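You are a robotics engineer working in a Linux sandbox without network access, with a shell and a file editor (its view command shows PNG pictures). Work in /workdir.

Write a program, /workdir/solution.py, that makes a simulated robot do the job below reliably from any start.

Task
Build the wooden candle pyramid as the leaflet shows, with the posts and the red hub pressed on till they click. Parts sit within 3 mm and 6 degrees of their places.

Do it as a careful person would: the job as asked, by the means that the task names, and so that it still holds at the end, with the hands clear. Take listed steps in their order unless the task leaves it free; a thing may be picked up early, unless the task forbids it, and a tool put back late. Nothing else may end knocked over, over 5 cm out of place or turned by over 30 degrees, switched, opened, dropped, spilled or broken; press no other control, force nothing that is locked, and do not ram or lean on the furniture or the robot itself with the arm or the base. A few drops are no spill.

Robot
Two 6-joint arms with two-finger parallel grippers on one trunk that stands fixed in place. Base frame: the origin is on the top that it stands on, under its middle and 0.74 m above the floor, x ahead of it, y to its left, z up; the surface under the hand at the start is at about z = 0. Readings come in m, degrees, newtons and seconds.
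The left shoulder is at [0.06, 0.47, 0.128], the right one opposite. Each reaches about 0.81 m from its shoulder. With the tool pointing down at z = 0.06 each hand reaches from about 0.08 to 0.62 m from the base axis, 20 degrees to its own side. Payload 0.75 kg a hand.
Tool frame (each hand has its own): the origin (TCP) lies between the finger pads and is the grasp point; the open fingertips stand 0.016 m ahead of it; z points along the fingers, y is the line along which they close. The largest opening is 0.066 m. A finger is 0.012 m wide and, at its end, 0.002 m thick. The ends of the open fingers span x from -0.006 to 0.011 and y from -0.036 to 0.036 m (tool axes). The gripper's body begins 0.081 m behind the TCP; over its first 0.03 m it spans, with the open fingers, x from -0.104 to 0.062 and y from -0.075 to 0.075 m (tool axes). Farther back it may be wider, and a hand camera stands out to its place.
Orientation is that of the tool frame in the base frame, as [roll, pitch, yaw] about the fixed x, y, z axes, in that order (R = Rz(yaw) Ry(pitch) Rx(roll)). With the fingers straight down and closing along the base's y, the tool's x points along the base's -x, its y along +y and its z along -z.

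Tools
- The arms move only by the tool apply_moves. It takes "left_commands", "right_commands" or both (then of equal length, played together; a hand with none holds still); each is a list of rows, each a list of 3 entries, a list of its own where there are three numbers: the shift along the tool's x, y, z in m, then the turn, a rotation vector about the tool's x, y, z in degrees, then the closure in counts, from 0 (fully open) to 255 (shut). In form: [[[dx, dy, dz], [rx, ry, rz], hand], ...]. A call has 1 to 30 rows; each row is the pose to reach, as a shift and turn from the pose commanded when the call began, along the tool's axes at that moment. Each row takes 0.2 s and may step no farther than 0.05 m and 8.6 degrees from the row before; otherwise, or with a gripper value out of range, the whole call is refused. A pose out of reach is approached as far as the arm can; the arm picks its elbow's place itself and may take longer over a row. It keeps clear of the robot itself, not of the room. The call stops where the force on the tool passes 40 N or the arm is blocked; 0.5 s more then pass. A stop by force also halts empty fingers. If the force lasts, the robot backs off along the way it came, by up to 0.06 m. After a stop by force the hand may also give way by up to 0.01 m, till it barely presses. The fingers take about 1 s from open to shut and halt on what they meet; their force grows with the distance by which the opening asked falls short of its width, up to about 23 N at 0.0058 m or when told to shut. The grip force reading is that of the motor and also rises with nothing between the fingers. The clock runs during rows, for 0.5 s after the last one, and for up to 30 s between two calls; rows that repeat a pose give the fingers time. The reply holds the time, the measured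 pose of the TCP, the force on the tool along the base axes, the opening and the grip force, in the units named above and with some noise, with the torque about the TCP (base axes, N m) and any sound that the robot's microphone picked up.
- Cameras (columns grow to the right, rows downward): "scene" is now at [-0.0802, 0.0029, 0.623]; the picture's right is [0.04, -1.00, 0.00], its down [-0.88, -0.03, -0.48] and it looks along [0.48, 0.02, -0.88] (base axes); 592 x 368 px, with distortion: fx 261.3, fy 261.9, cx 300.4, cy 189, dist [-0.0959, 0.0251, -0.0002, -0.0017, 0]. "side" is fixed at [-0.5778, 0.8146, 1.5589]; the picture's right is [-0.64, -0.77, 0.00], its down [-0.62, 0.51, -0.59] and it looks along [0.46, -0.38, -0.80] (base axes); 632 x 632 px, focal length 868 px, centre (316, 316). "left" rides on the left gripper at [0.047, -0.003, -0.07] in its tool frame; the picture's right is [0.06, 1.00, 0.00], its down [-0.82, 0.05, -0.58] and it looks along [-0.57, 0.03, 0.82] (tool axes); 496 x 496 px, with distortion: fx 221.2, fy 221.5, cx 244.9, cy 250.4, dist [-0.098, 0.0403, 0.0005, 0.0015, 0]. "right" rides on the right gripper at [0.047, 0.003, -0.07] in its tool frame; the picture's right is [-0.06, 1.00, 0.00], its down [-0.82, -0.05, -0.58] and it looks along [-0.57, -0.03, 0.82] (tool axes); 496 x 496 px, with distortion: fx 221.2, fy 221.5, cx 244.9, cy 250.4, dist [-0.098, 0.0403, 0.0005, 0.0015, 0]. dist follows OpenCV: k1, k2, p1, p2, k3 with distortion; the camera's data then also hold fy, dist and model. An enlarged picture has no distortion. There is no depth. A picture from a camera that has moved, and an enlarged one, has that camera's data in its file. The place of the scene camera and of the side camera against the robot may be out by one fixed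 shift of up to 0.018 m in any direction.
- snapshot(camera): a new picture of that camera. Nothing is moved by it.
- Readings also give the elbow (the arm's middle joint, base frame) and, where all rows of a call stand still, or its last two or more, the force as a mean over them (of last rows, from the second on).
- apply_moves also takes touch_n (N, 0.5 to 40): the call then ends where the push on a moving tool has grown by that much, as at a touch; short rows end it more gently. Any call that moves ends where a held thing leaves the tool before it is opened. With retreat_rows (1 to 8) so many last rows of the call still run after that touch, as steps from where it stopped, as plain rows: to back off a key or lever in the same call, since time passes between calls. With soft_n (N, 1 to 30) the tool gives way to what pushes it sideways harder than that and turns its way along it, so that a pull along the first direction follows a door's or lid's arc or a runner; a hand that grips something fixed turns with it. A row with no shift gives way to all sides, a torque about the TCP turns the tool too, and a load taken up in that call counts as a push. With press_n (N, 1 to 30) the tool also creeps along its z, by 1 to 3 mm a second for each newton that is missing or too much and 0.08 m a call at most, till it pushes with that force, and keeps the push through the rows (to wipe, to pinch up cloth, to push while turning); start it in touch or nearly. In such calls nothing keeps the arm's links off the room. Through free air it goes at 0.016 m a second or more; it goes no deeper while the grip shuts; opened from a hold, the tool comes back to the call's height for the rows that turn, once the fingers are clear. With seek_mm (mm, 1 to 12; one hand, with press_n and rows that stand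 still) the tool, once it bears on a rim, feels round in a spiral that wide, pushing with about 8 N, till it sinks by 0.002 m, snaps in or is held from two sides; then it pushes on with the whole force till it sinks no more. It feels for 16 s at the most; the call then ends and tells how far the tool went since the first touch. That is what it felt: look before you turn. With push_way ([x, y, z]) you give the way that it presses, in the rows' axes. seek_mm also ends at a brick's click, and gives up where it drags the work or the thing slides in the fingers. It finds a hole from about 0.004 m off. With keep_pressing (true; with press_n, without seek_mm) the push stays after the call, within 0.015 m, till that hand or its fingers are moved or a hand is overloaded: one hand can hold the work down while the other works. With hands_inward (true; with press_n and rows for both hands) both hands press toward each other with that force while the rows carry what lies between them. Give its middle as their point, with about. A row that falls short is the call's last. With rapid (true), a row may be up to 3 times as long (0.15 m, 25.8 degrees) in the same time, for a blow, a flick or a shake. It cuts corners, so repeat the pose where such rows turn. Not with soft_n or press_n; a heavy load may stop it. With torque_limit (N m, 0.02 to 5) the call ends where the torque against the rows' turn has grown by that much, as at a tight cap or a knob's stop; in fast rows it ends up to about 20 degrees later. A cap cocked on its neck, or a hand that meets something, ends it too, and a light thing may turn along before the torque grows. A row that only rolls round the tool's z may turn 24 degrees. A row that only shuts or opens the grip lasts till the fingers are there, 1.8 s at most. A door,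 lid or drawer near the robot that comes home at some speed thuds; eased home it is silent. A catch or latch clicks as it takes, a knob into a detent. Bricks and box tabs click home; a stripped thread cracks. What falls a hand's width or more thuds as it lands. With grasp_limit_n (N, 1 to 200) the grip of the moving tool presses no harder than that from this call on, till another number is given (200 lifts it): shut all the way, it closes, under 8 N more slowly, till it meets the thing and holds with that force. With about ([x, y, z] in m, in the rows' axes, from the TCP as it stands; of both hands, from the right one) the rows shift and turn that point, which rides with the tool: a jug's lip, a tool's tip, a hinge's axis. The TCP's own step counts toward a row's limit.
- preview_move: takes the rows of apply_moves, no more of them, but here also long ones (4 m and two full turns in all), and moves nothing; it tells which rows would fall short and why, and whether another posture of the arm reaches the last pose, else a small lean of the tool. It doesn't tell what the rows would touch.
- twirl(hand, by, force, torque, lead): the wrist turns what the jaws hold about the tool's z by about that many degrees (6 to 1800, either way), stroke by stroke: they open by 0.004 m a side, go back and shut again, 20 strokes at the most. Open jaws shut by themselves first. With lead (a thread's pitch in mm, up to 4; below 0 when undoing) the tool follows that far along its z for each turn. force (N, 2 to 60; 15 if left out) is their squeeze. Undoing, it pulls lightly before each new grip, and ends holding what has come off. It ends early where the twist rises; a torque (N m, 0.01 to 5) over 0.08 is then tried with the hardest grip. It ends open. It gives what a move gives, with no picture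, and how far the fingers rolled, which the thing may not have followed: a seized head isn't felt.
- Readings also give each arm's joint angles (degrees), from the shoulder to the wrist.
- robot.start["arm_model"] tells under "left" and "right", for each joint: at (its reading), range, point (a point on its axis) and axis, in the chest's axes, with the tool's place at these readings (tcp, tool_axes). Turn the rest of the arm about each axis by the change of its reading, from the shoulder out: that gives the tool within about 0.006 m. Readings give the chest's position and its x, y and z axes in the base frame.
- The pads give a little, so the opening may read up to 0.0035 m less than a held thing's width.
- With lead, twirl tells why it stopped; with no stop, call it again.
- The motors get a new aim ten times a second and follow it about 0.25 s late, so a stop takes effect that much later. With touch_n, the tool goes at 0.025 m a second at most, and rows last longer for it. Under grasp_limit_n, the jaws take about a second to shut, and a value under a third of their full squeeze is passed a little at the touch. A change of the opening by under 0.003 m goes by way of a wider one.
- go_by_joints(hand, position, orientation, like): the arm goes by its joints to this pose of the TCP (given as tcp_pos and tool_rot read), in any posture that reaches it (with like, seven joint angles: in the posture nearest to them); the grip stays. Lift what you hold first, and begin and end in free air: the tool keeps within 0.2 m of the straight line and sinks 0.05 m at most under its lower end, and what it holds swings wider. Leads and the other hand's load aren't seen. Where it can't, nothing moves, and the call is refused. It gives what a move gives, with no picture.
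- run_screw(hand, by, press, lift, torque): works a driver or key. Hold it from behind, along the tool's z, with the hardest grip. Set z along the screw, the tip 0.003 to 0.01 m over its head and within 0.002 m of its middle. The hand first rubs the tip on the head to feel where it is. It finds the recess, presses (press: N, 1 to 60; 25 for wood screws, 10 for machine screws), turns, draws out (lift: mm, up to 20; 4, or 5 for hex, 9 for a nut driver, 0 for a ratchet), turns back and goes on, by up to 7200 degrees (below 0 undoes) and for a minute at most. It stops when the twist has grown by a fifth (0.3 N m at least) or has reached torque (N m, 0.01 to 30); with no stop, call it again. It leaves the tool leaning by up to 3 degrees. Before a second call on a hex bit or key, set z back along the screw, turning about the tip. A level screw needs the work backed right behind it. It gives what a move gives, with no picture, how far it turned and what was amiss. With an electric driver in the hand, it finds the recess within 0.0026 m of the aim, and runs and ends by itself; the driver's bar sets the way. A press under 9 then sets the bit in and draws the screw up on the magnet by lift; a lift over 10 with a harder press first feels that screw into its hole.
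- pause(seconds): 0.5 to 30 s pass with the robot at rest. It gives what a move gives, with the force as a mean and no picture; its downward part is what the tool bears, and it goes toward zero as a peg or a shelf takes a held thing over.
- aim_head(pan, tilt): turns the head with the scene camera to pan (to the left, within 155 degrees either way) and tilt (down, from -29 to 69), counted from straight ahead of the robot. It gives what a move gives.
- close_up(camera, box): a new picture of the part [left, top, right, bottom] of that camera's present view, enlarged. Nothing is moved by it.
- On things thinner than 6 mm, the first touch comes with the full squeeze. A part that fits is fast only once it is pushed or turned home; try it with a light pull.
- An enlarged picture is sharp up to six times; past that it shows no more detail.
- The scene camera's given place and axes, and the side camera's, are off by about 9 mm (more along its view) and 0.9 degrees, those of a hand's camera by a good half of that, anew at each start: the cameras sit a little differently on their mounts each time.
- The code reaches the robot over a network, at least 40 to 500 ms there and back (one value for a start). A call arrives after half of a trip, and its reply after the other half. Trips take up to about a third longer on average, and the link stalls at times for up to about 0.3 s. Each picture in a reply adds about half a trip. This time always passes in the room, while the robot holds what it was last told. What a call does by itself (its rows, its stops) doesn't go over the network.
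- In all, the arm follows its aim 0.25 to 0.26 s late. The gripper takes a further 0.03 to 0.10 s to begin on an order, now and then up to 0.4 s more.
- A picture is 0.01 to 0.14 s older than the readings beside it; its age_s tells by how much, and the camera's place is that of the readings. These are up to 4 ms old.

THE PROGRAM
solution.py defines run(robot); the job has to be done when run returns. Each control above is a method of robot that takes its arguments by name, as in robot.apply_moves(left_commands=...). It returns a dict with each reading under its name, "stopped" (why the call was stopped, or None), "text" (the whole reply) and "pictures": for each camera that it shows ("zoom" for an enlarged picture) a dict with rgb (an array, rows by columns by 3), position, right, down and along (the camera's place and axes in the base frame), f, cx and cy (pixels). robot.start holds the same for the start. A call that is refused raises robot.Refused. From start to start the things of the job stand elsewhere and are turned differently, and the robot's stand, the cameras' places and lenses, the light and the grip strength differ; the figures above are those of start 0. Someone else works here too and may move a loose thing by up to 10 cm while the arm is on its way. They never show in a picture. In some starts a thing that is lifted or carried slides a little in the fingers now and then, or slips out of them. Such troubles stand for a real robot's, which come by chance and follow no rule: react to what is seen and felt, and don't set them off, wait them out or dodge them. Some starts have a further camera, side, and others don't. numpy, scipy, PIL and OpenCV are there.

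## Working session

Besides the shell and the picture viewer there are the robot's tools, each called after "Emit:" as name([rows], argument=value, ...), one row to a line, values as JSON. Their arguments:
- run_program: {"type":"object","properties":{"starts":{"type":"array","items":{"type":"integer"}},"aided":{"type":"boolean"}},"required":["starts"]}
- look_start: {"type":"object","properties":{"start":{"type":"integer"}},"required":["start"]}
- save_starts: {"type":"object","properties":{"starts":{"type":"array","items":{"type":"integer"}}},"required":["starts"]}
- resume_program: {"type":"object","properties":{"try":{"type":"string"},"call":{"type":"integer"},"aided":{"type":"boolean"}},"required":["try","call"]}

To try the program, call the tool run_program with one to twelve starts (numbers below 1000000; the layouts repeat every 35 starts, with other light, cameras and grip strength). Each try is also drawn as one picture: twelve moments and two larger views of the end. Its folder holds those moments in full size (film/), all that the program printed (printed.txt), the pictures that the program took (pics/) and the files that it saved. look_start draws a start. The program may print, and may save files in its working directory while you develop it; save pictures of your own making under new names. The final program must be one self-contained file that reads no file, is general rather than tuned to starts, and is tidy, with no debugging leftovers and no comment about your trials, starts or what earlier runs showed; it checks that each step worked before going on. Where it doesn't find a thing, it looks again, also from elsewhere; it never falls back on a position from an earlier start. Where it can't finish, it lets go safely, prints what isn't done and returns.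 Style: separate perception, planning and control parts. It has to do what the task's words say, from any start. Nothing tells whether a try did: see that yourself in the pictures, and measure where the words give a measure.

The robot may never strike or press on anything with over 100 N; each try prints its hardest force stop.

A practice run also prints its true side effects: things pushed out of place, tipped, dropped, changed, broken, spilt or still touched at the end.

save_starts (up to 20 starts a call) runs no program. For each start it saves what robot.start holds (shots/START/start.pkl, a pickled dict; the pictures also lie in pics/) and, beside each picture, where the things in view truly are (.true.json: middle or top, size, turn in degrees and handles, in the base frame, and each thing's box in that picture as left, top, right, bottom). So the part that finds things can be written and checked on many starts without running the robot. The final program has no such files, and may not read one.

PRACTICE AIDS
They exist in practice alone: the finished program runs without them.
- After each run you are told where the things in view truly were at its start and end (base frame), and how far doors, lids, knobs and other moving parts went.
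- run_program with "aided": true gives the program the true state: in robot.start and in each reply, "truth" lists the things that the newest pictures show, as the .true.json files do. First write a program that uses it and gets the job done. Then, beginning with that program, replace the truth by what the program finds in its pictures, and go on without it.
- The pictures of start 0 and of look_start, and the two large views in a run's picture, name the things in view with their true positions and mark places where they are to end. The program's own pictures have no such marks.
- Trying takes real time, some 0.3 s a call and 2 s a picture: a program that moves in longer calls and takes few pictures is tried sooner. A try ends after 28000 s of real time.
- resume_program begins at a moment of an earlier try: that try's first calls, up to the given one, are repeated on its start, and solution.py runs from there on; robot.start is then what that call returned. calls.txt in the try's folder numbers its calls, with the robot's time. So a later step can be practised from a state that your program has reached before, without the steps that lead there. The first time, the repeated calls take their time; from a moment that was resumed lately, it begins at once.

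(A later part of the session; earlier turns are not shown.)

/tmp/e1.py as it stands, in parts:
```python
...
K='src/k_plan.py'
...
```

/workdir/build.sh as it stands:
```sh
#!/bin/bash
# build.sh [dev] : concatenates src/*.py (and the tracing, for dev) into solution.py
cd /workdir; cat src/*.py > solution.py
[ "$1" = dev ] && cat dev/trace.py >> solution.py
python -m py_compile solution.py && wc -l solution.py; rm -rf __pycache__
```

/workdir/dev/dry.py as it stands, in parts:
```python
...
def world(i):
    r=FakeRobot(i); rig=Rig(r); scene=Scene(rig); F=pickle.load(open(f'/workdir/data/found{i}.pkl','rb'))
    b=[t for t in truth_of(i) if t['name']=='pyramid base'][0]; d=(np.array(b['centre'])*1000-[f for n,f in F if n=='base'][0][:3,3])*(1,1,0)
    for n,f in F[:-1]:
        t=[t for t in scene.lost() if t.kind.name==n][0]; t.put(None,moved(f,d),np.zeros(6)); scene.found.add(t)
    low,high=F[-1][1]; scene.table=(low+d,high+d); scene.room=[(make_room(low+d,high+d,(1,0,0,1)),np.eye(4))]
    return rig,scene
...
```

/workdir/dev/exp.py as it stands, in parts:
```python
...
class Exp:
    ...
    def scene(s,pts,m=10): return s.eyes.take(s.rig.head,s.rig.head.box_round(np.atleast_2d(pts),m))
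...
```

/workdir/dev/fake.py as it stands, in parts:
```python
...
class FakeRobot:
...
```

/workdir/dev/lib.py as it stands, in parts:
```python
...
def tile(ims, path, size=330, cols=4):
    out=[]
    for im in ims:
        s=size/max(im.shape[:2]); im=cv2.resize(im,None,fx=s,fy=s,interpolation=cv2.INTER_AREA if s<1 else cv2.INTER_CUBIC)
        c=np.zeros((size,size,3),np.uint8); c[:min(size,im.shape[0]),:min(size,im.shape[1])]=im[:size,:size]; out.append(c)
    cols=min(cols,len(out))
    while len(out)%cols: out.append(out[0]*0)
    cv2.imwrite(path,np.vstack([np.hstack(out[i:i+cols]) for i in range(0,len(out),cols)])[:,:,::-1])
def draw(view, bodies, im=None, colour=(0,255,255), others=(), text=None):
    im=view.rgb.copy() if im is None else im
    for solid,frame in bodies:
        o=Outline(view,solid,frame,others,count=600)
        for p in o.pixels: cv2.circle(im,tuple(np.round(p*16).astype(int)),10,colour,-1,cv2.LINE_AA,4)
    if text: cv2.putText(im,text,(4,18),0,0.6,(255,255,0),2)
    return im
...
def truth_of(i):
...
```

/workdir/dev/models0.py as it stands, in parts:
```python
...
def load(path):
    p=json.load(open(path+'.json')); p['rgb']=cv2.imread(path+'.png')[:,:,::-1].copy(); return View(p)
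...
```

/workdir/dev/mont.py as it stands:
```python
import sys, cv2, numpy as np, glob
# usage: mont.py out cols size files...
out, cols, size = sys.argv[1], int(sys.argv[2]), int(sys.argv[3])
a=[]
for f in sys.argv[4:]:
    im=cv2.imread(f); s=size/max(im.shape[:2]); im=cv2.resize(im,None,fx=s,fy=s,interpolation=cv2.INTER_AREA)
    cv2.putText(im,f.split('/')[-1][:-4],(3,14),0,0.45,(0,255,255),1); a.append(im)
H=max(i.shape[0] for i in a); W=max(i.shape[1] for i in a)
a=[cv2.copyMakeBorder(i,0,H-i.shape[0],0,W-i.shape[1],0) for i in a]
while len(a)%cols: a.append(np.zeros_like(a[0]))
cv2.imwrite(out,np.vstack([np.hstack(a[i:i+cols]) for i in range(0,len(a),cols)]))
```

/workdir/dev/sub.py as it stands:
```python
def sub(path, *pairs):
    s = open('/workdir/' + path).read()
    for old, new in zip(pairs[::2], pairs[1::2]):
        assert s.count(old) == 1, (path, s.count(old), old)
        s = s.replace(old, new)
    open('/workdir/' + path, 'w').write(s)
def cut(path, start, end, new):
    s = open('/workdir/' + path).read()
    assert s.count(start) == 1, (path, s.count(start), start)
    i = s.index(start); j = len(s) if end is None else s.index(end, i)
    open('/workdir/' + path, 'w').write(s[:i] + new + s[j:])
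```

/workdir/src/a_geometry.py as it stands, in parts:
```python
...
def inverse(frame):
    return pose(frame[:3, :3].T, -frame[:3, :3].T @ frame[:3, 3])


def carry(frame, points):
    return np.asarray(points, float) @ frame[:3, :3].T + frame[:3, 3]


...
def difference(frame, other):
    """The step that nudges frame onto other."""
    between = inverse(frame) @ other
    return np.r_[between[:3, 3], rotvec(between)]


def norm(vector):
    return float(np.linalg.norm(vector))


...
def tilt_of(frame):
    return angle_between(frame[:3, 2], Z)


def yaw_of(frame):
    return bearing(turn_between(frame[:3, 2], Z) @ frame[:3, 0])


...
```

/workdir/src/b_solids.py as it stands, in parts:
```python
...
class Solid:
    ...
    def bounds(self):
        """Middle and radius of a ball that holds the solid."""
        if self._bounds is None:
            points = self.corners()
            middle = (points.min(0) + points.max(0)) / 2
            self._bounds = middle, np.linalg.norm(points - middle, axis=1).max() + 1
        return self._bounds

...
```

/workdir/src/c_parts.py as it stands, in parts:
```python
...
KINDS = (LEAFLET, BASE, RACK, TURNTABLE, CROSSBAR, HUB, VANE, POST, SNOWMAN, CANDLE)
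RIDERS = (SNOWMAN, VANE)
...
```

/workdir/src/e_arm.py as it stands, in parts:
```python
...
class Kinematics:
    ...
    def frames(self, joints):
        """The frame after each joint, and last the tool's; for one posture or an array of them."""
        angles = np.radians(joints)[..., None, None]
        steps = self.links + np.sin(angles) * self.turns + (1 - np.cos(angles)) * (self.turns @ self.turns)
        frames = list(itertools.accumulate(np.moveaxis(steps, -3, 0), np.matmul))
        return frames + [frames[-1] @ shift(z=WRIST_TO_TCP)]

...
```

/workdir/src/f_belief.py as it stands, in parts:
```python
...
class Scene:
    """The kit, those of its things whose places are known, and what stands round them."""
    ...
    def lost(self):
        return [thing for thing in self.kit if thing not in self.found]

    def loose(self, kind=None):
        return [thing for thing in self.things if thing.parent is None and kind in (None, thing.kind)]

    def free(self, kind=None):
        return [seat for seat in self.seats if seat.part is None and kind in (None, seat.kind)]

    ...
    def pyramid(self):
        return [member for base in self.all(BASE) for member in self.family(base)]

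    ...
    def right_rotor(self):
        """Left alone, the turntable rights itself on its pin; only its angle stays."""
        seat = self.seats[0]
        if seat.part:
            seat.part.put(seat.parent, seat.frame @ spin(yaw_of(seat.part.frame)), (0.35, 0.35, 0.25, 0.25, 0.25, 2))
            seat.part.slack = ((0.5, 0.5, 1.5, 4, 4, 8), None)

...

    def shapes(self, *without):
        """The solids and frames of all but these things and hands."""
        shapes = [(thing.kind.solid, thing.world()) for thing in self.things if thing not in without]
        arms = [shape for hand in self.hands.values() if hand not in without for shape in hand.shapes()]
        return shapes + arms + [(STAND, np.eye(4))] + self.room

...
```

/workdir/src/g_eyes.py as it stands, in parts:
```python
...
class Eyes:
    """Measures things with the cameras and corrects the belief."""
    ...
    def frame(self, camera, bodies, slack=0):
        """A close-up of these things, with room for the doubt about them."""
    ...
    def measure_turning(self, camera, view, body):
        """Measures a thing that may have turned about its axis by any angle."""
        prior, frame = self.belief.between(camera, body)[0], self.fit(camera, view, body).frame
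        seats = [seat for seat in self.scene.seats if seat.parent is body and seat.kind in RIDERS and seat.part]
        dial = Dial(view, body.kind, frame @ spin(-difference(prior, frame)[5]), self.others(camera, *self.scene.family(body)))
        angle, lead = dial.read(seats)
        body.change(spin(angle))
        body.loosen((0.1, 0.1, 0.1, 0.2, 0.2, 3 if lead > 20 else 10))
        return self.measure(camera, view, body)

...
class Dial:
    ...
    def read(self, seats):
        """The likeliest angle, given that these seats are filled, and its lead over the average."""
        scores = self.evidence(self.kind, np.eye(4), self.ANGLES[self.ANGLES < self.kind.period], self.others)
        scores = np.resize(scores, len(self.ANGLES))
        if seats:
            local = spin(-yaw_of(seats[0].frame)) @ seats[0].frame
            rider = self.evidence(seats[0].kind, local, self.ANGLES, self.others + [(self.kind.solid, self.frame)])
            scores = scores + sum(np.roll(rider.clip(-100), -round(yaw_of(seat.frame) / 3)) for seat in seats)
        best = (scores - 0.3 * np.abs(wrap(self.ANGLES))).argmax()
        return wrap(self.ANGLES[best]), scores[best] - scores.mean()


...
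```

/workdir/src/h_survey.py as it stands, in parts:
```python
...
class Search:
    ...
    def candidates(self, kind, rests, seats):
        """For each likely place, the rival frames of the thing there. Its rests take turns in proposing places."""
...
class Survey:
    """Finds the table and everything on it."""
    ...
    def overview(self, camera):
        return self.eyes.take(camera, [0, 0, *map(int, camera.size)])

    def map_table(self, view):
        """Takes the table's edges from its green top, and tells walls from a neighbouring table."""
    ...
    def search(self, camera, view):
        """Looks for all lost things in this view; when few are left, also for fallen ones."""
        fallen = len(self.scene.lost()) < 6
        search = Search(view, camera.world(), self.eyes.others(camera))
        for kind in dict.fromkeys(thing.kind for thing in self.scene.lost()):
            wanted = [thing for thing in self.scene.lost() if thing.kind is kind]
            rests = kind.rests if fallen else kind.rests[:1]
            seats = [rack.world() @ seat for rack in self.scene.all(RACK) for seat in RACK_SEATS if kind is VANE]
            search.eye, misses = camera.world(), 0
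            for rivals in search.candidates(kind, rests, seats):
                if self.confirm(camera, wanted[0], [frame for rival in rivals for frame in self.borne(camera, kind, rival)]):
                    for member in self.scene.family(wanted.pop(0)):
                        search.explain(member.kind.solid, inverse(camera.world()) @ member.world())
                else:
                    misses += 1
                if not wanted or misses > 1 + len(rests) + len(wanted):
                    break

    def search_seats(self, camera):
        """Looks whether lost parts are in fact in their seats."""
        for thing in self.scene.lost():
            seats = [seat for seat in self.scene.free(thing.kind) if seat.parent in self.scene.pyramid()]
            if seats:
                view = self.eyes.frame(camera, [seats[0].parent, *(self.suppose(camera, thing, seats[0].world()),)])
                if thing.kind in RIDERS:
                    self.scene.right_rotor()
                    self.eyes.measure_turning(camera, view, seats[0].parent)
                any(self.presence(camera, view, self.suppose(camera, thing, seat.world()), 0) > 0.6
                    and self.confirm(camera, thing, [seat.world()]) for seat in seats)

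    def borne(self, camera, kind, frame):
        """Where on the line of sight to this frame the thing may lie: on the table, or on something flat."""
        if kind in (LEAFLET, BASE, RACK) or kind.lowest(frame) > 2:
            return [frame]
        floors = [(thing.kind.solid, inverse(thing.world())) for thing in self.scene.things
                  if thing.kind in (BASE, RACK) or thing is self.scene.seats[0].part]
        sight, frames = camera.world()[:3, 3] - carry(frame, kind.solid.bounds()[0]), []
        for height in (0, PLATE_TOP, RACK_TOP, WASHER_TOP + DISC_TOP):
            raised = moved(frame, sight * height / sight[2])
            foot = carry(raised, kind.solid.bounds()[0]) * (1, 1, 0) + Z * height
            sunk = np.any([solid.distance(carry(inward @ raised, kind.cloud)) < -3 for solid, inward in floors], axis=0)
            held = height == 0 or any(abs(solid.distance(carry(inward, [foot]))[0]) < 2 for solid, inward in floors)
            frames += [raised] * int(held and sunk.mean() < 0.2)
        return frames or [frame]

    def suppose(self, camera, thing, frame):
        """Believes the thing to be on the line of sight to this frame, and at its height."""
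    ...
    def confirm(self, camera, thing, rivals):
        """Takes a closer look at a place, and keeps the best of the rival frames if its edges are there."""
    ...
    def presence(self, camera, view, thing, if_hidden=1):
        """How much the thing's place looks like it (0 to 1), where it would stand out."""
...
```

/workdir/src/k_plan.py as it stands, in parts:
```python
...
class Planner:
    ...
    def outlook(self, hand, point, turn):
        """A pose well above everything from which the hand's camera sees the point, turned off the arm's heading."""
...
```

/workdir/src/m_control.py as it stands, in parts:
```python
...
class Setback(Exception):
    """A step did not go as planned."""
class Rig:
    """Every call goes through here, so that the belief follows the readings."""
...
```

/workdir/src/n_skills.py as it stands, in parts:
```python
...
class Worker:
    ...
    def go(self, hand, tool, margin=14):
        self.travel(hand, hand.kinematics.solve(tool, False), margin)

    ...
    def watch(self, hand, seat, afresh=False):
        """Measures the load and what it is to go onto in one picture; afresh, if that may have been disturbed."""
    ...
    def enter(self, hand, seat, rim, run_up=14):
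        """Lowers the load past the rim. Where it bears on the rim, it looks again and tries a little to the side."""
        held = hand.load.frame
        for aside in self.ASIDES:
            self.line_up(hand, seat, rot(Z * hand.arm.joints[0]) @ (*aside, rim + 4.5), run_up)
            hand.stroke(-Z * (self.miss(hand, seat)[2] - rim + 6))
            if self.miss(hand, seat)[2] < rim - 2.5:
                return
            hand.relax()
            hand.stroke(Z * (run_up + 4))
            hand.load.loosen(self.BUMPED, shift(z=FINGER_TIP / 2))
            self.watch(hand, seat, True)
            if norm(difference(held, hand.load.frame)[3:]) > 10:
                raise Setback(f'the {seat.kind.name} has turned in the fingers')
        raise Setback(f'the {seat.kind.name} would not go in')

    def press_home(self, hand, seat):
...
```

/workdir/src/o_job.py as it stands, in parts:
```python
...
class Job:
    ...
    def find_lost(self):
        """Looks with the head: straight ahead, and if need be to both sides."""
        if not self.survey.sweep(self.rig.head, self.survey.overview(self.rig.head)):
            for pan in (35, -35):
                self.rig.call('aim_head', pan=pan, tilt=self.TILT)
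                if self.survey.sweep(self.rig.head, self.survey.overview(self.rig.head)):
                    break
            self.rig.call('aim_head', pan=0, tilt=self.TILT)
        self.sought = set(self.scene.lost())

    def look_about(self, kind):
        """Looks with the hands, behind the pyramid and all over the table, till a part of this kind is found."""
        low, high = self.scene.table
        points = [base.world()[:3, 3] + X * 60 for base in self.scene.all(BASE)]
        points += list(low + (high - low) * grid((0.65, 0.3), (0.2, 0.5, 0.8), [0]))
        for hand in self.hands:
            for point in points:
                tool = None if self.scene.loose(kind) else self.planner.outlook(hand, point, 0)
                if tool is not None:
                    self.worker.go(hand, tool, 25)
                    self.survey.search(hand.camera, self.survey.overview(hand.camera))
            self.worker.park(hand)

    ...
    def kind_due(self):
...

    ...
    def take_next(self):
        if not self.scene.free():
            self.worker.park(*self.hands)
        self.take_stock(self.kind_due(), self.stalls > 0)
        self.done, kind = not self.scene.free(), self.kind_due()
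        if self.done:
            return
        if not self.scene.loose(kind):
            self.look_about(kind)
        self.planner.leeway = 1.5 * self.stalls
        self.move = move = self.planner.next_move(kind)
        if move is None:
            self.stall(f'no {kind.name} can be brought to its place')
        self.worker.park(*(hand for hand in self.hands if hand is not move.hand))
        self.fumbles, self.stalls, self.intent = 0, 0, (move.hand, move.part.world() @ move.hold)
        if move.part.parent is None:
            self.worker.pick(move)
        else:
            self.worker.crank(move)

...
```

View /tmp/mm.png

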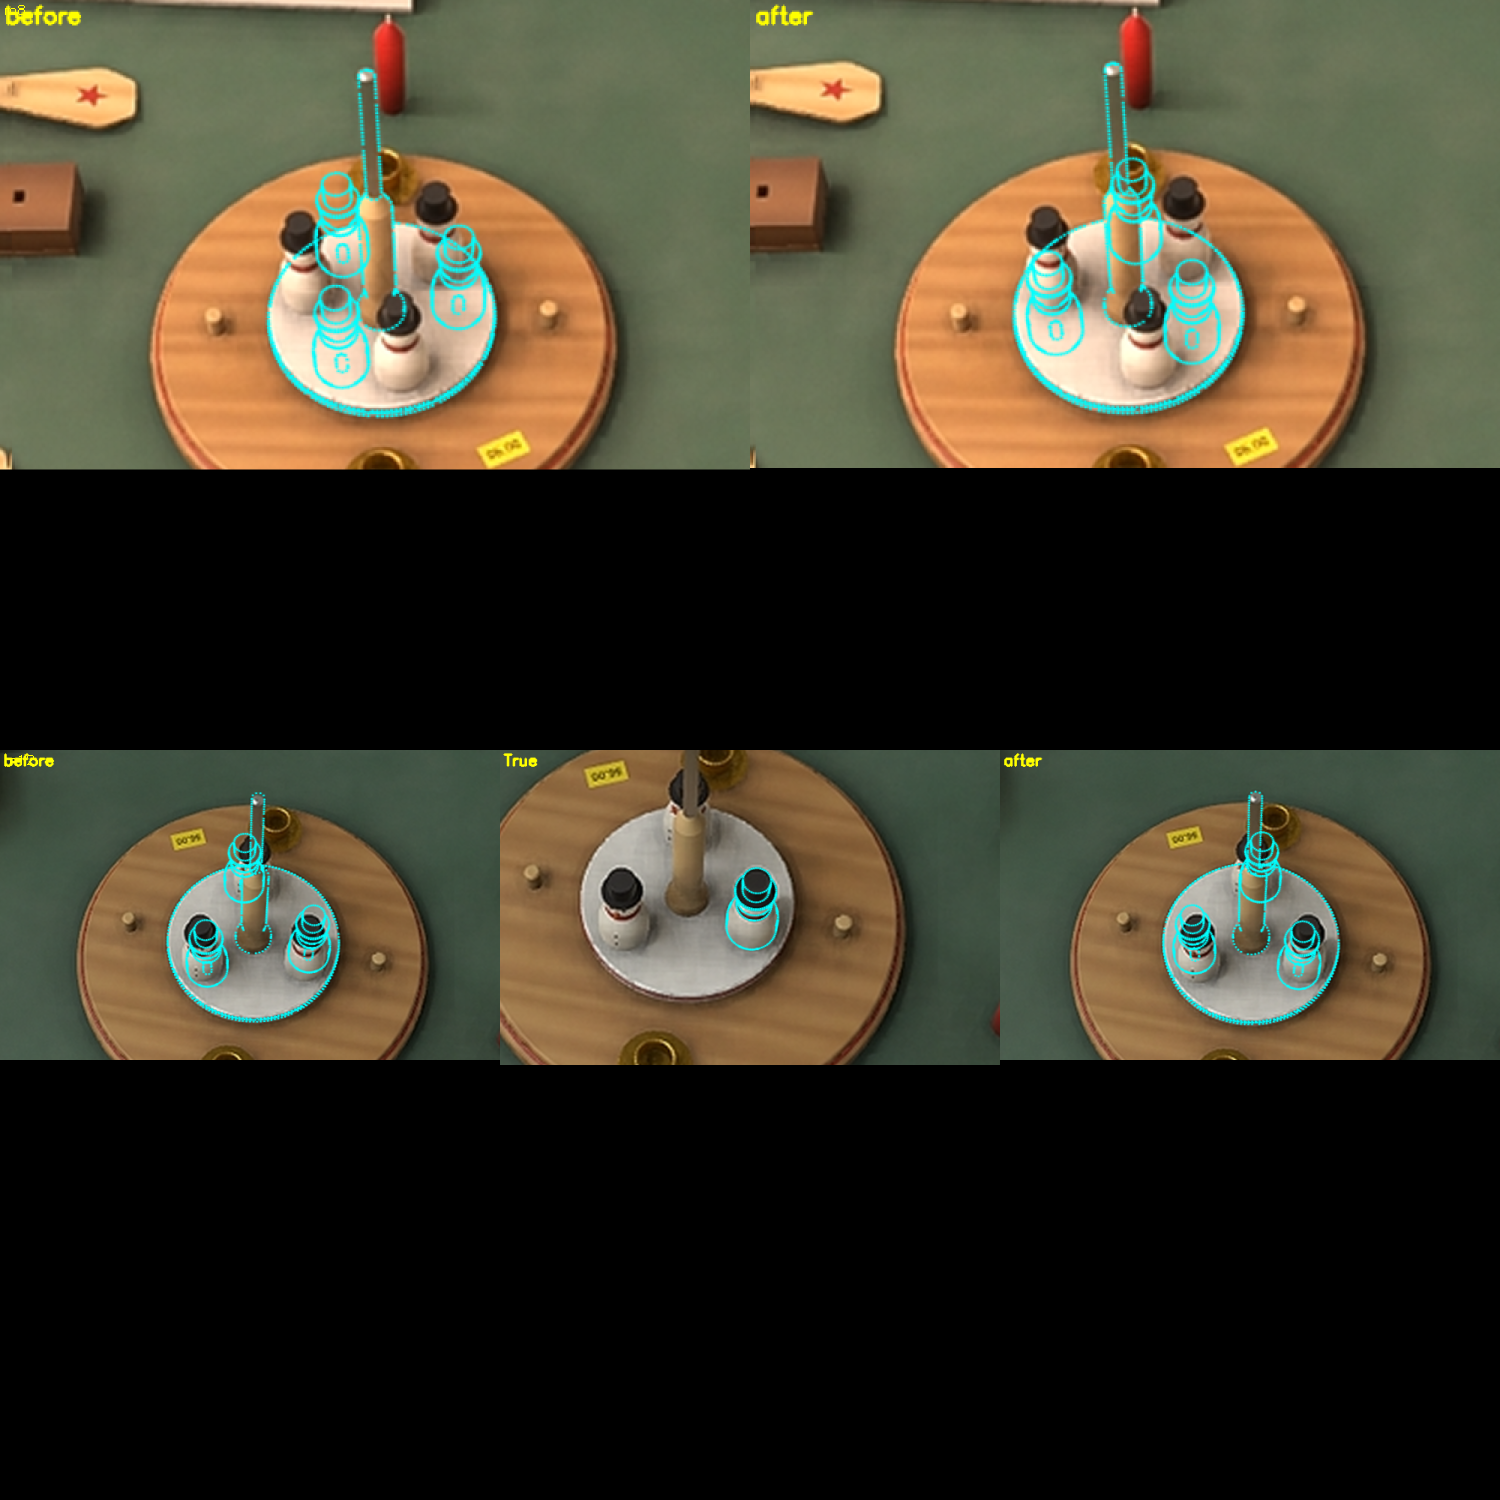

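```bash
cd /workdir; export OMP_NUM_THREADS=1; python - <<'E'
exec(open('/workdir/dev/sub.py').read())
cut('src/h_survey.py','    def search_seats(self, camera):','    def borne(self, camera, kind, frame):','''    def search_seats(self, camera):
        """Looks whether lost parts are in fact in their seats."""
        for thing in self.scene.lost():
            seats = [seat for seat in self.scene.free(thing.kind) if seat.parent in self.scene.pyramid()]
            if seats:
                view = self.eyes.frame(camera, [seats[0].parent, self.suppose(camera, thing, seats[0].world())])
                if thing.kind in RIDERS:
                    self.scene.right_rotor()
                    self.eyes.measure_turning(camera, view, seats[0].parent)
                for seat in seats:
                    likely = self.presence(camera, view, self.suppose(camera, thing, seat.world()), 0) > 0.5
                    if likely and self.confirm(camera, thing, [seat.world()]):
                        break

''')
sub('src/h_survey.py',
'''            for rivals in search.candidates(kind, rests, seats):
                if self.confirm(''','''            for rivals in filter(self.is_on_table, search.candidates(kind, rests, seats)):
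                if self.confirm(''',
'''    def search_seats(self, camera):''','''    def is_on_table(self, frames):
        low, high = self.scene.table
        return np.minimum(frames[0][:3, 3] - low, high - frames[0][:3, 3])[:2].min() > 50

    def search_seats(self, camera):''')
sub('src/g_eyes.py',
'''        seats = [seat for seat in self.scene.seats if seat.parent is body and seat.kind in RIDERS and seat.part]
''','''        missed = [thing.kind for thing in self.scene.lost() if body.parent]
        seats = [seat for seat in self.scene.seats
                 if seat.parent is body and seat.kind in RIDERS and (seat.part or seat.kind in missed)]
''',
'''        """The likeliest angle, given that these seats are filled, and its lead over the average."""''',
'''        """The likeliest angle, given that these seats are or may be filled, and its lead over the average."""''',
'''            scores = scores + sum(np.roll(rider.clip(-100), -round(yaw_of(seat.frame) / 3)) for seat in seats)
''','''            for seat in seats:
                scores += np.roll(rider.clip(-100 if seat.part else 0), -round(yaw_of(seat.frame) / 3))
''')
sub('src/o_job.py',
'''        """Looks with the head: straight ahead, and if need be to both sides."""
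        if not self''','''        """Looks with the head: into the seats, straight ahead, and if need be to both sides."""
        self.survey.search_seats(self.rig.head)
        if not self''')
sub('src/n_skills.py',
'''        self.watch(hand, seat, True)
        if norm(difference(planned,''','''        self.watch(hand, seat, True)
        self.survey.search_seats(hand.camera)
        if seat.part:
            raise Setback(f'there is a {kind.name} in that seat already')
        if norm(difference(planned,''')
E
python /tmp/t.py 027 8 223 230 231 238 240 243 244; python /tmp/t.py 027 12 258 259 260 261 262 263 264
```

```text
[('base', array([338.9,  26.4,   0. ]), 0.0, 91), ('turntable', array([356.1,  27.5,  -0. ]), 0.0, 1)] (array([ -61.08, -614.07,   -0.  ]), array([830.22, 633.74,   0.  ]))
[ 17.21   0.85 -19.    -0.01   0.     0.  ]
   presence snowman [363.   2.  27.] 0.71
   snowman True [([363.0, 2.0, 27.0], 0)] -> [362.67   1.14  26.93] 1
   presence snowman [347.  59.  27.] 0.61
   snowman True [([347.0, 59.0, 27.0], 0)] -> [348.1   58.37  26.93] 1
   presence snowman [306.  17.  27.] 0.69
   snowman True [([306.0, 17.0, 27.0], 0)] -> [306.05  16.79  27.03] 1
seated ['turntable', 'snowman', 'snowman', 'snowman']
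[('base', array([213. , -10.4,   0. ]), 0.0, 80), ('turntable', array([212.3, -10.8,  20. ]), 0.4, -21)] (array([ -66.82, -610.46,   -0.  ]), array([806.23, 633.45,   0.  ]))
[-0.52 -0.68  1.02 -0.02  0.39  0.  ]
   presence snowman [198. -41.  27.] 0.94
   snowman True [([198.0, -41.0, 27.0], 0)] -> [197.06 -41.41  27.  ] 0
   presence snowman [250. -13.  27.] 0.0
   presence snowman [199.  17.  27.] 0.8
   snowman True [([199.0, 17.0, 27.0], 0)] -> [198.32  16.52  27.02] 0
   presence snowman [250. -13.  27.] 0.0
seated ['turntable', 'snowman', 'snowman']
```

```bash
cd /workdir; export OMP_NUM_THREADS=1; python - <<'E'
exec(open('/workdir/dev/sub.py').read())
sub('src/o_job.py',
'''                tool = None if self.scene.loose(kind) else self.planner.outlook(hand, point, 0)
                if tool is not None:
                    self.worker.go(hand, tool, 25)
                    self.survey.search(''','''                wanted = self.scene.free(kind) and not self.scene.loose(kind)
                tool = self.planner.outlook(hand, point, 0) if wanted else None
                if tool is not None:
                    self.worker.go(hand, tool, 25)
                    self.survey.search_seats(hand.camera)
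                    self.survey.search(''',
'''        self.done, kind = not self.scene.free(), self.kind_due()
        if self.done:
            return
        if not self.scene.loose(kind):
            self.look_about(kind)
''','''        if self.scene.free() and not self.scene.loose(self.kind_due()):
            self.look_about(self.kind_due())
        self.done, kind = not self.scene.free(), self.kind_due()
        if self.done:
            return
''')
E
grep -n "=====\|-----\|SETBACK\|FORGET\|FOUND\|LEFT" runs/027_start6/log.txt | tail -24 | cut -c1-190; python dev/refind.py 027 6 250 253 | tail -20
```

```text
141:[126|238] ===== PICK snowman right cost 2.2 grip 2 spare False at [393.3   4.9  32.2] yaw 86 tilt 1.4 
149:[136|259] ----- FIT snowman right [391.3   3.9  26.7] yaw 101 tilt 0.1
164:[148|281]   LEFT snowman loose [403.6   3.8  26.9] yaw 108 tilt 0.8
167:[149|281] ===== PICK snowman right cost 4.4 grip 2 spare False at [403.6   3.8  26.9] yaw 108 tilt 0.8 
174:[158|297] ----- FIT snowman right [407.2   3.   26.9] yaw 98 tilt 0.2
189:[169|320]   LEFT snowman seated [ 0.72  0.94  0.53  0.53  1.39 -0.  ]
192:[170|320] ===== PICK snowman right cost 6.9 grip 2 spare False at [ 123.9 -280.4    0. ] yaw -0 tilt 0.0 
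199:[180|343] ----- FIT snowman right [371.6  51.3  27.2] yaw 34 tilt 1.3
214:[191|366]   LEFT snowman loose [379.3  51.9  25.4] yaw 10 tilt 1.5
218:[194|382] ===== PICK snowman left cost 6.0 grip 2 spare False at [379.3  51.9  25.4] yaw 10 tilt 1.5 
225:[203|401] ----- FIT snowman left [381.8  63.3  26.9] yaw -53 tilt 0.2
240:[215|426]   LEFT snowman seated [ 1.06  0.63  0.99 -0.89  3.25  0.  ]
243:[216|426] ===== PICK post left cost 0.1 grip 1 spare False at [ 245.2 -123.1    0. ] yaw 0 tilt 0.0 
250:[224|445] ----- FIT post left [402.3 109.8  16.1] yaw 30 tilt 0.1
266:[243|484] !!!!! SETBACK stopped in row 3 (left hand): the held thing left the tool; the commanded pose is now the measured one
267:[244|485]   FORGET post [401.7 110.6  21.9] yaw 31 tilt 0.6
270:[249|497] !!!!! SETBACK left hand out of reach, approached as far as the arm can
274:[253|497]   FOUND post [522.8 150.6  11.3] yaw -83 tilt 91.6
275:[253|497] ===== PICK post right cost 0.9 grip 1 spare False at [ 414.1 -374.9    0. ] yaw 0 tilt 0.0 
282:[261|518] ----- FIT post right [402.  -38.2  16. ] yaw 30 tilt 0.1
301:[282|556]   LEFT post seated [ 0.3   0.14  0.06 -0.03 -0.   -0.  ]
304:[283|556] !!!!! SETBACK no post can be brought to its place
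309:[287|564] !!!!! SETBACK no post can be brought to its place
313:[290|564] !!!!! SETBACK no post can be brought to its place
   vane False [([526.0, 390.0, 13.0], 33)] -> [526.34 389.87  13.  ] 33
   post False [([305.0, 245.0, 0.0], 0)] -> [305.41 244.98   0.  ] 0
   vane False [([228.0, 501.0, 13.0], 33)] -> [228.25 501.31  13.  ] 33
   vane False [([136.0, 147.0, 13.0], 33)] -> [136.33 147.29  13.  ] 33
   vane False [([292.0, 229.0, 13.0], 33)] -> [292.11 228.83  13.  ] 33
   vane False [([164.0, 260.0, 13.0], 33)] -> [164.48 260.33  13.  ] 33
   vane False [([345.0, 517.0, 13.0], 33)] -> [344.64 517.21  13.  ] 33
   vane False [([319.0, 380.0, 13.0], 33)] -> [318.84 380.24  13.  ] 33
   vane False [([410.0, 299.0, 13.0], 33)] -> [410.06 298.9   13.  ] 33
   vane False [([166.0, 154.0, 13.0], 33)] -> [166.05 153.62  13.  ] 33
   vane False [([341.0, 311.0, 13.0], 33)] -> [340.74 310.98  13.  ] 33
   post False [([280.0, 225.0, 0.0], 0)] -> [280.17 225.43   0.  ] 0
   vane False [([493.0, -437.0, 13.0], 33)] -> [ 492.9  -437.07   13.  ] 33
   vane False [([471.0, -423.0, 13.0], 33)] -> [ 471.13 -422.62   13.  ] 33
   vane False [([466.0, -421.0, 13.0], 33)] -> [ 466.27 -421.47   13.  ] 33
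   post False [([425.0, -385.0, 0.0], 0)] -> [ 425.22 -385.15    0.  ] 0
   post False [([481.0, -425.0, 0.0], 0)] -> [ 481.49 -425.04    0.  ] 0
   candle False [([217.0, -176.0, -0.0], 0)] -> [ 216.96 -175.91   -0.  ] 0
   candle False [([216.0, -176.0, 0.0], 0)] -> [ 215.51 -176.49    0.  ] 0
lost ['base', 'rack', 'turntable', 'hub', 'vane', 'vane', 'vane', 'vane', 'vane', 'vane', 'post', 'post', 'snowman', 'snowman', 'snowman', 'candle']
```

```bash
cd /workdir; export OMP_NUM_THREADS=1; (timeout 560 python dev/w5.py n 0 1 2 3 4 5 6 7 8 9 > /tmp/w5a.txt 2>&1 &) ; timeout 560 python dev/w5.py n 10 11 12 13 14 15 16 17 18 19 > /tmp/w5b.txt 2>&1; sleep 15; grep -v "^  fit" /tmp/w5a.txt /tmp/w5b.txt | cut -d: -f2-; grep -c "^  fit" /tmp/w5a.txt /tmp/w5b.txt
```

```text
0 lost ['vane'] 40 38s yaw err 0.3 -0.3 0.3 gone [] 0.1s
1 lost [] 20 19s yaw err 0.0 -0.1 0.5 gone [] 0.1s
2 lost [] 20 22s yaw err 0.7 0.3 0.6 gone [] 0.1s
3 lost [] 20 22s yaw err -0.3 -0.3 -0.1 gone [] 0.1s
4 lost [] 20 23s yaw err 0.1 0.5 -0.3 gone [] 0.1s
5 lost [] 20 21s yaw err -0.3 -0.1 -0.0 gone [] 0.1s
6 lost [] 20 22s yaw err 1.1 1.2 0.3 gone [] 0.2s
7 lost [] 20 22s yaw err -0.8 -0.9 -0.3 gone [] 0.1s
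8 lost [] 27 36s yaw err 0.4 0.1 0.3 gone [] 0.2s
10 lost [] 20 23s yaw err -0.6 -0.3 0.1 gone [] 0.1s
11 lost [] 20 22s yaw err 0.6 1.2 0.2 gone [] 0.1s
12 lost [] 20 21s yaw err -0.5 -0.5 0.2 gone [] 0.1s
13 lost [] 20 23s yaw err -1.6 -1.0 0.2 gone [] 0.1s
14 lost [] 20 22s yaw err -0.2 -0.3 0.3 gone [] 0.1s
15 lost [] 20 20s yaw err -0.2 -0.9 -0.1 gone [] 0.1s
16 lost [] 20 22s yaw err -0.2 -0.2 0.4 gone [] 0.1s
17 lost [] 20 25s yaw err -0.3 0.2 -0.0 gone [] 0.1s
18 lost [] 20 24s yaw err 0.3 0.7 -0.3 gone [] 0.1s
19 lost [] 20 32s yaw err 0.0 0.0 0.6 gone [] 0.2s
/tmp/w5a.txt:30
/tmp/w5b.txt:5
```

```bash
cd /workdir; export OMP_NUM_THREADS=1; head -30 /tmp/w5a.txt | cut -c1-150; tail -5 /tmp/w5a.txt | cut -c1-150; python dev/mont.py /tmp/a.png 1 1200 start0/pics/000_scene.png
```

```text
  fit rack sup 0.23 n 214 sur 1.1 [416.57 320.87  -0.  ] [ 0.11 -4.02 -0.89 -0.14 -0.03 -0.49] 0.2s
  fit turntable sup 0.63 n 258 sur 0.5 [ 500.53 -277.21   -0.  ] [-2.96  0.03  0.2  -0.02  0.06 -0.  ] 0.2s
  fit vane sup 0.18 n 226 sur 1.8 [ 315.36 -134.85   13.  ] [ 5.44  3.29  3.09 -1.07 -0.58  6.47] 0.6s
  fit vane sup 0.19 n 217 sur 0.8 [ 216.33 -107.21   13.  ] [-0.5  -1.98 -1.36  0.78  3.49 -3.71] 0.5s
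  fit vane sup 0.13 n 205 sur 2.1 [320.03 489.76  13.  ] [-5.33  0.86 -0.8   1.95 10.69 -4.23] 0.3s
  fit vane sup 0.20 n 213 sur 1.2 [287.72 465.16  13.  ] [-2.21 -0.62 -0.88  1.23  5.99 -0.62] 0.4s
  fit vane sup 0.11 n 210 sur 3.8 [334.78 537.74  13.  ] [ -7.    -0.64  -2.51  -0.24 -19.33  -1.35] 0.4s
  fit vane sup 0.12 n 219 sur 0.3 [337.23 520.58   5.5 ] [-0.42 -0.16 -0.44  0.01  1.97 -1.33] 0.3s
  fit vane sup 0.13 n 198 sur 0.4 [231.84 486.    13.  ] [-1.   -0.12  0.    0.72 -1.84  1.06] 0.3s
  fit vane sup 0.13 n 198 sur 0.4 [231.84 486.    13.  ] [-1.   -0.12  0.    0.72 -1.84  1.06] 0.3s
  fit vane sup 0.07 n 195 sur 0.4 [260.44 511.06   5.5 ] [ 1.55  0.35  0.72  0.23 -0.35 -0.16] 0.3s
  fit vane sup 0.15 n 190 sur 1.1 [217.96 532.37  13.  ] [-1.19 -0.26  0.11 -3.86 -2.11 -4.72] 0.2s
  fit vane sup 0.05 n 219 sur 0.5 [318.17 543.51   5.5 ] [-1.72 -0.3  -0.51  0.1  -0.85 -1.82] 0.3s
  fit vane sup 0.09 n 172 sur 1.1 [258.65 557.32   5.5 ] [ 4.04  0.91  1.77  0.68 -1.86  0.72] 0.3s
  fit vane sup 0.21 n 182 sur 0.6 [290.2  498.99  13.  ] [ 0.21 -0.28 -0.14  1.94 -0.09  3.6 ] 0.2s
  fit vane sup 0.21 n 182 sur 0.6 [290.2  498.99  13.  ] [ 0.21 -0.28 -0.14  1.94 -0.09  3.6 ] 0.2s
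  fit vane sup 0.11 n 206 sur 1.9 [310.88 482.42  13.  ] [-3.77 -0.59 -1.23  2.51 10.25 -3.54] 0.3s
  fit vane sup 0.12 n 245 sur 0.4 [299.31 516.42   5.5 ] [ 1.24  0.34  0.71 -0.01 -0.29  0.37] 0.3s
  fit vane sup 0.27 n 191 sur 1.3 [303.79 519.56  13.  ] [ 3.02 -4.78 -2.08  0.16  2.74 -3.11] 0.2s
  fit vane sup 0.10 n 238 sur 0.8 [325.13 501.87   5.5 ] [-1.25 -0.89 -3.65  0.67 -3.77  1.08] 0.3s
  fit vane sup 0.12 n 184 sur 1.1 [333.33 490.62  13.  ] [-3.83 -1.07 -0.03  0.01 -3.45  3.34] 0.2s
0 lost ['vane'] 40 38s yaw err 0.3 -0.3 0.3 gone [] 0.1s
1 lost [] 20 19s yaw err 0.0 -0.1 0.5 gone [] 0.1s
2 lost [] 20 22s yaw err 0.7 0.3 0.6 gone [] 0.1s
3 lost [] 20 22s yaw err -0.3 -0.3 -0.1 gone [] 0.1s
4 lost [] 20 23s yaw err 0.1 0.5 -0.3 gone [] 0.1s
5 lost [] 20 21s yaw err -0.3 -0.1 -0.0 gone [] 0.1s
  fit rack sup 0.55 n 214 sur 2.1 [421.3  313.03  -0.  ] [ 2.7  -8.   -0.65  0.09  0.03  3.66] 0.2s
  fit hub sup 0.49 n 236 sur 0.4 [153.82 -52.63  -0.  ] [-1.19 -0.6   0.66 -0.03  0.06 -0.01] 0.4s
6 lost [] 20 22s yaw err 1.1 1.2 0.3 gone [] 0.2s
  fit vane sup 0.21 n 219 sur 0.5 [ 553.5 -398.2   13. ] [ 2.67 -0.02  0.5  -0.29  0.82 -1.48] 0.3s
  fit vane sup 0.31 n 194 sur 0.4 [332.95 408.64   5.5 ] [-0.37 -0.13 -0.46  1.78 -1.15  0.58] 0.5s
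  fit vane sup 0.33 n 163 sur 2.1 [423.98 422.53  13.  ] [ 0.31 -3.99 -1.86  9.36 -1.88  3.69] 0.5s
8 lost [] 27 36s yaw err 0.4 0.1 0.3 gone [] 0.2s
9 lost [] 20 30s yaw err -0.3 -0.3 0.1 gone [] 0.1s
```

```bash
cd /workdir; export OMP_NUM_THREADS=1; cat > /tmp/t0.py <<'E'
exec(open('/workdir/dev/lib.py').read()); exec(open('/workdir/dev/fake.py').read())
i=int(sys.argv[1]); r=FakeRobot(i); rig=Rig(r); scene=Scene(rig); eyes=Eyes(rig,scene); S=Survey(rig,scene,eyes)
_c=Survey.confirm; SHOW=[]
def confirm(self,camera,thing,rivals):
    ok=_c(self,camera,thing,rivals); print('  ',thing.kind.name,ok,len(rivals),rivals[0][:3,3].round(),'->',thing.world()[:3,3],round(tilt_of(thing.world())))
    return ok
Survey.confirm=confirm
v=S.overview(rig.head); S.map_table(v); print(scene.table); S.search(rig.head,v)
e=inverse(rig.head.world()); im=draw(v,[(t.kind.solid,e@t.world()) for t in scene.things]); tile([im],'/tmp/a.png',1400,1)
print([(x['name'],x['centre']) for x in truth_of(i) if 'vane' in x['name']])
E
python /tmp/t0.py 0
```

```text
(array([ -62.63, -590.39,   -0.  ]), array([788.61, 611.15,   0.  ]))
   leaflet True 1 [549. 171.  -0.] -> [563.17 178.46  -0.06] 0
   base True 1 [393. -14.  -0.] -> [393.26 -12.68   0.  ] 0
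   rack False 1 [417. 321.  -0.] -> [416.57 320.87  -0.  ] 0
   rack True 1 [417. 314.   0.] -> [410.73 319.06  -0.  ] 0
   turntable True 1 [ 501. -277.   -0.] -> [ 498.23 -276.97   -0.  ] 0
   crossbar True 1 [252. 412.  -0.] -> [251.36 410.58  -0.  ] 0
   hub True 1 [ 370. -492.    0.] -> [ 368.71 -493.4    -0.  ] 0
   vane True 1 [411. 344.  21.] -> [411.54 344.95  21.03] 4
   vane True 1 [281. 154.  13.] -> [282.5  155.36  12.99] 33
   vane True 1 [529. 349.  13.] -> [525.62 347.47  12.85] 34
   vane True 1 [188. 247.  13.] -> [186.48 246.34  12.83] 34
   vane True 1 [543. 185.  13.] -> [532.48 187.99  13.27] 35
   vane False 1 [ 315. -135.   13.] -> [ 315.36 -134.85   13.  ] 33
   vane False 1 [ 216. -107.   13.] -> [ 216.33 -107.21   13.  ] 33
   vane False 1 [320. 490.  13.] -> [320.03 489.76  13.  ] 33
   vane False 1 [288. 465.  13.] -> [287.72 465.16  13.  ] 33
   post True 1 [ 512. -380.   -0.] -> [ 509.65 -379.88    0.  ] 0
   post True 1 [ 236. -111.   -0.] -> [ 231.64 -110.1     0.  ] 0
   snowman True 1 [134.  50.   0.] -> [134.05  48.63   0.  ] 0
   snowman True 1 [ 284. -392.    0.] -> [ 284.84 -396.76    0.  ] 0
   snowman True 1 [ 242. -251.   -0.] -> [ 243.15 -255.55    0.  ] 0
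   candle True 1 [ 477. -178.   -0.] -> [ 473.68 -177.25   -0.  ] 0
   candle True 1 [182.  45.  -0.] -> [178.33  42.93  -0.  ] 0
[('wooden vane', [0.266, 0.544, 0.006]), ('wooden vane', [0.145, 0.254, 0.006]), ('wooden vane', [0.369, 0.343, 0.02]), ('wooden vane', [0.266, 0.196, 0.006]), ('wooden vane', [0.503, 0.31, 0.006]), ('wooden vane', [0.494, 0.209, 0.006])]
```

View /tmp/a.png

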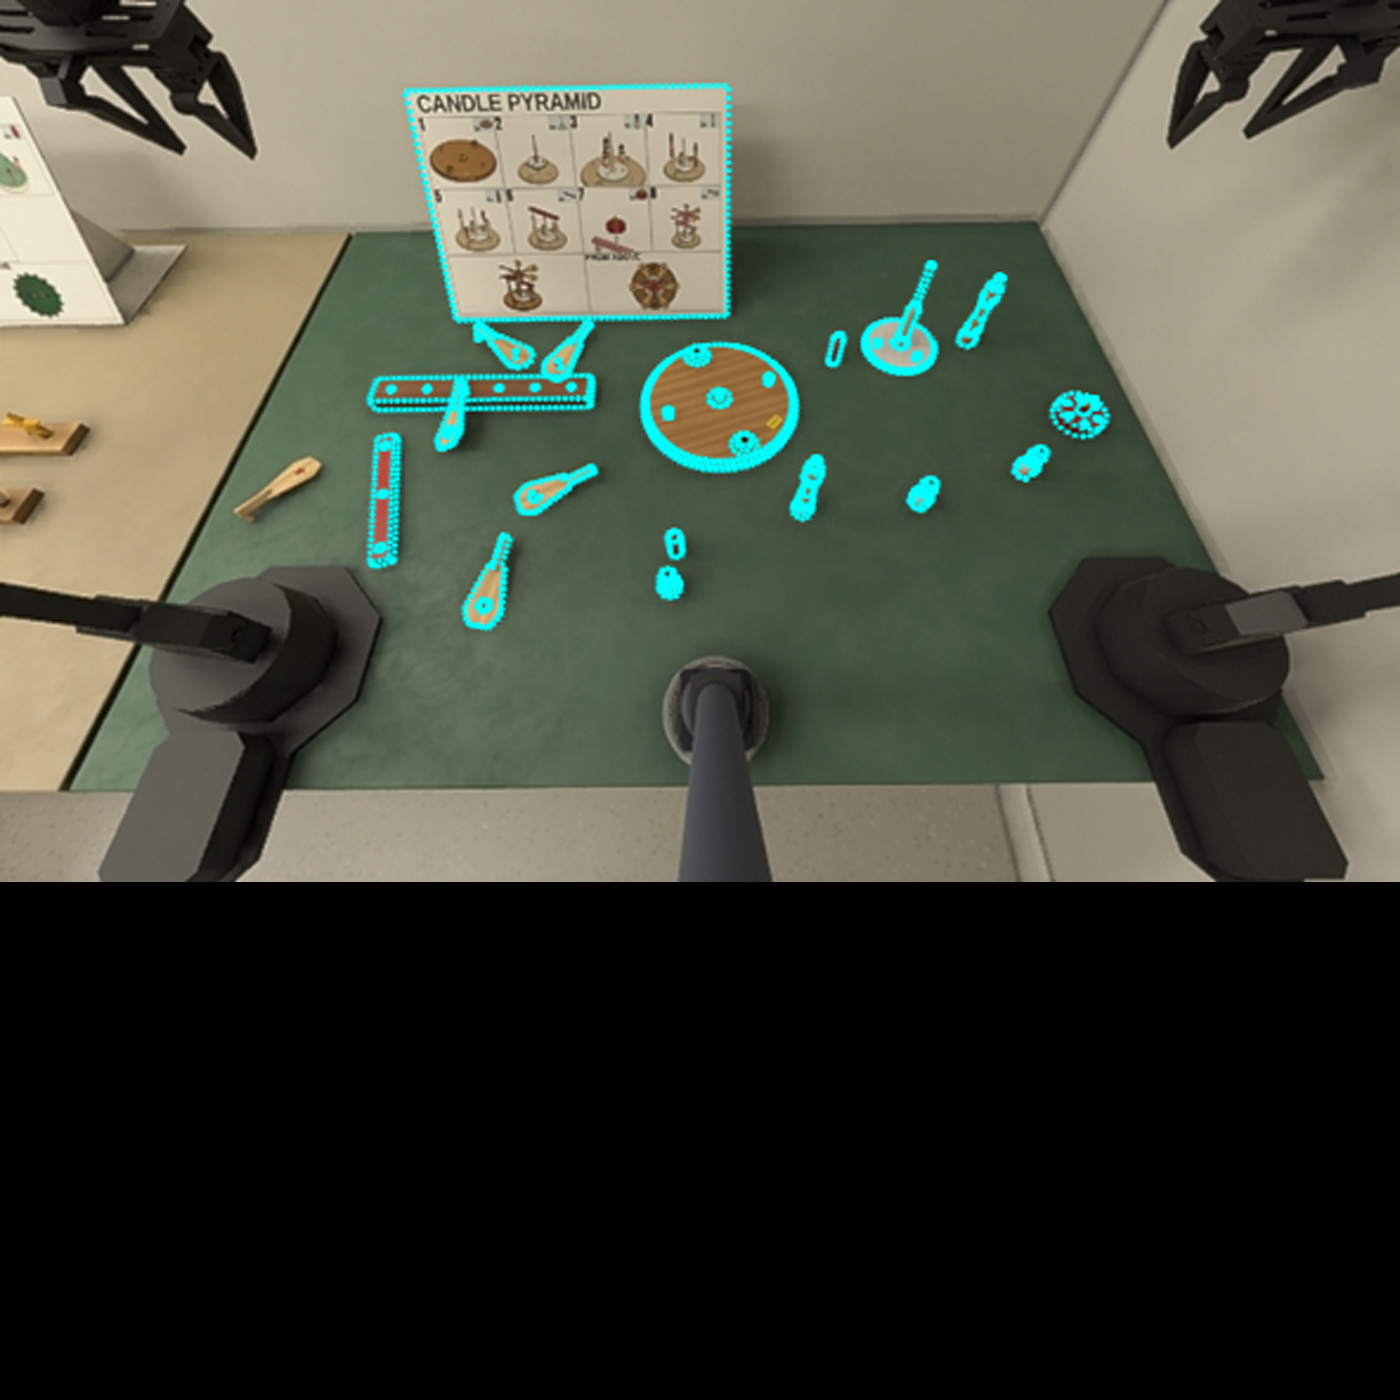

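```bash
cd /workdir; export OMP_NUM_THREADS=1; cat > /tmp/t1.py <<'E'
exec(open('/workdir/dev/lib.py').read()); exec(open('/workdir/dev/fake.py').read())
for i in range(20):
    r=FakeRobot(i); rig=Rig(r); scene=Scene(rig); eyes=Eyes(rig,scene); S=Survey(rig,scene,eyes)
    v=S.overview(rig.head); S.map_table(v); lo,hi=scene.table
    d=[(np.minimum(f[:3,3]*0+carry(f,K.solid.bounds()[0])-lo,hi-carry(f,K.solid.bounds()[0]))[:2].min().round(),n) for n,f in pickle.load(open(f'data/found{i}.pkl','rb')) for K in KINDS if K.name==n]
    print(i,lo[:2].round(),hi[:2].round(),sorted(d)[:2])
E
python /tmp/t1.py
```

```text
0 [ -63. -590.] [789. 611.] [(np.float64(72.0), 'vane'), (np.float64(91.0), 'hub')]
1 [ -46. -700.] [823. 522.] [(np.float64(117.0), 'hub'), (np.float64(128.0), 'vane')]
2 [ -76. -582.] [786. 650.] [(np.float64(126.0), 'leaflet'), (np.float64(143.0), 'hub')]
3 [ -59. -689.] [806. 549.] [(np.float64(101.0), 'hub'), (np.float64(103.0), 'vane')]
4 [ -79. -649.] [778. 606.] [(np.float64(117.0), 'vane'), (np.float64(168.0), 'leaflet')]
5 [ -50. -580.] [801. 633.] [(np.float64(125.0), 'leaflet'), (np.float64(148.0), 'vane')]
6 [ -53. -601.] [826. 625.] [(np.float64(107.0), 'vane'), (np.float64(169.0), 'leaflet')]
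7 [ -49. -558.] [803. 647.] [(np.float64(104.0), 'leaflet'), (np.float64(105.0), 'crossbar')]
8 [ -60. -614.] [826. 630.] [(np.float64(106.0), 'vane'), (np.float64(126.0), 'turntable')]
9 [ -53. -603.] [828. 641.] [(np.float64(150.0), 'vane'), (np.float64(151.0), 'leaflet')]
10 [ -88. -603.] [739. 664.] [(np.float64(64.0), 'crossbar'), (np.float64(160.0), 'vane')]
11 [ -59. -554.] [768. 626.] [(np.float64(95.0), 'leaflet'), (np.float64(137.0), 'vane')]
12 [ -69. -609.] [805. 634.] [(np.float64(129.0), 'snowman'), (np.float64(142.0), 'leaflet')]
13 [ -65. -712.] [792. 530.] [(np.float64(120.0), 'vane'), (np.float64(137.0), 'leaflet')]
14 [ -43. -610.] [834. 622.] [(np.float64(133.0), 'vane'), (np.float64(176.0), 'leaflet')]
15 [ -55. -599.] [821. 633.] [(np.float64(82.0), 'vane'), (np.float64(108.0), 'candle')]
16 [ -53. -588.] [792. 616.] [(np.float64(100.0), 'vane'), (np.float64(127.0), 'leaflet')]
17 [ -59. -619.] [742. 593.] [(np.float64(112.0), 'vane'), (np.float64(120.0), 'crossbar')]
18 [ -64. -585.] [792. 633.] [(np.float64(107.0), 'vane'), (np.float64(118.0), 'snowman')]
19 [ -59. -600.] [797. 624.] [(np.float64(98.0), 'vane'), (np.float64(111.0), 'turntable')]
```

```bash
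cd /workdir; export OMP_NUM_THREADS=1; python - <<'E'
exec(open('/workdir/dev/sub.py').read())
sub('src/h_survey.py',
'''            for rivals in filter(self.is_on_table, search.candidates(kind, rests, seats)):
''','''            for rivals in search.candidates(kind, rests, seats):
                if not self.scene.is_on_table(carry(rivals[0], kind.solid.bounds()[0])):
                    continue
''',
'''    def is_on_table(self, frames):
        low, high = self.scene.table
        return np.minimum(frames[0][:3, 3] - low, high - frames[0][:3, 3])[:2].min() > 50

''','')
sub('src/f_belief.py','''    def shapes(self, *without):''','''    def is_on_table(self, point):
        return np.minimum(point - self.table[0], self.table[1] - point)[:2].min() > 35

    def shapes(self, *without):''')
E
(python dev/dry.py 2 17 > /tmp/dry.txt 2>&1 &); python dev/w5.py n 0 10 15 | grep -v "^  fit"; ./build.sh; python dev/names.py | grep -v "unused local"; awk 'length>130{print FILENAME": "FNR}' src/*.py; sleep 60; tail -12 /tmp/dry.txt | cut -c1-250
```

```text
0 lost [] 21 24s yaw err 0.3 -0.3 0.3 gone [] 0.1s
10 lost [] 20 29s yaw err -0.6 -0.3 0.1 gone [] 0.1s
15 lost [] 20 29s yaw err -0.2 -0.9 -0.1 gone [] 0.2s
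2511 solution.py
unused globals ['CUP_FLOOR', 'SLOT_RING', 'VANE_SEAT', 'run']
attrs unknown ['Counter', 'Refused', 'as_euler', 'as_matrix', 'as_rotvec', 'at', 'equations', 'from_euler', 'from_matrix', 'hand', 'itemgetter', 'neighbors', 'simplices', 'spot', 'start', 'suppress']
never read []
long lines []
2 turR2 snoL5 snoR5 snoR15>0 snoL4 posR1 posR5 canR1 canR1 croL8 hubR1 vanR5 vanL5~-65 vanL13>0 vanR4~-20 vanL15>0 vanL4~40 vanR-2@~70 vanL15>0 vanL5~75 vanL18>0 vanL5 | 31s routes 7s
17 turR2 snoR6 snoR6 snoR13 posR1 posR1 canR0 canR3 croL24>0 croL3 hubR2 vanL5~65 vanL5~70 vanL5~75 vanL15>0 vanL4~70 vanL15>0 vanL4~-50 vanL-6@~-110 vanR16>0 vanR4 | 33s routes 9s
```

```bash
cd /workdir; ./build.sh dev
```

```text
2630 solution.py
```

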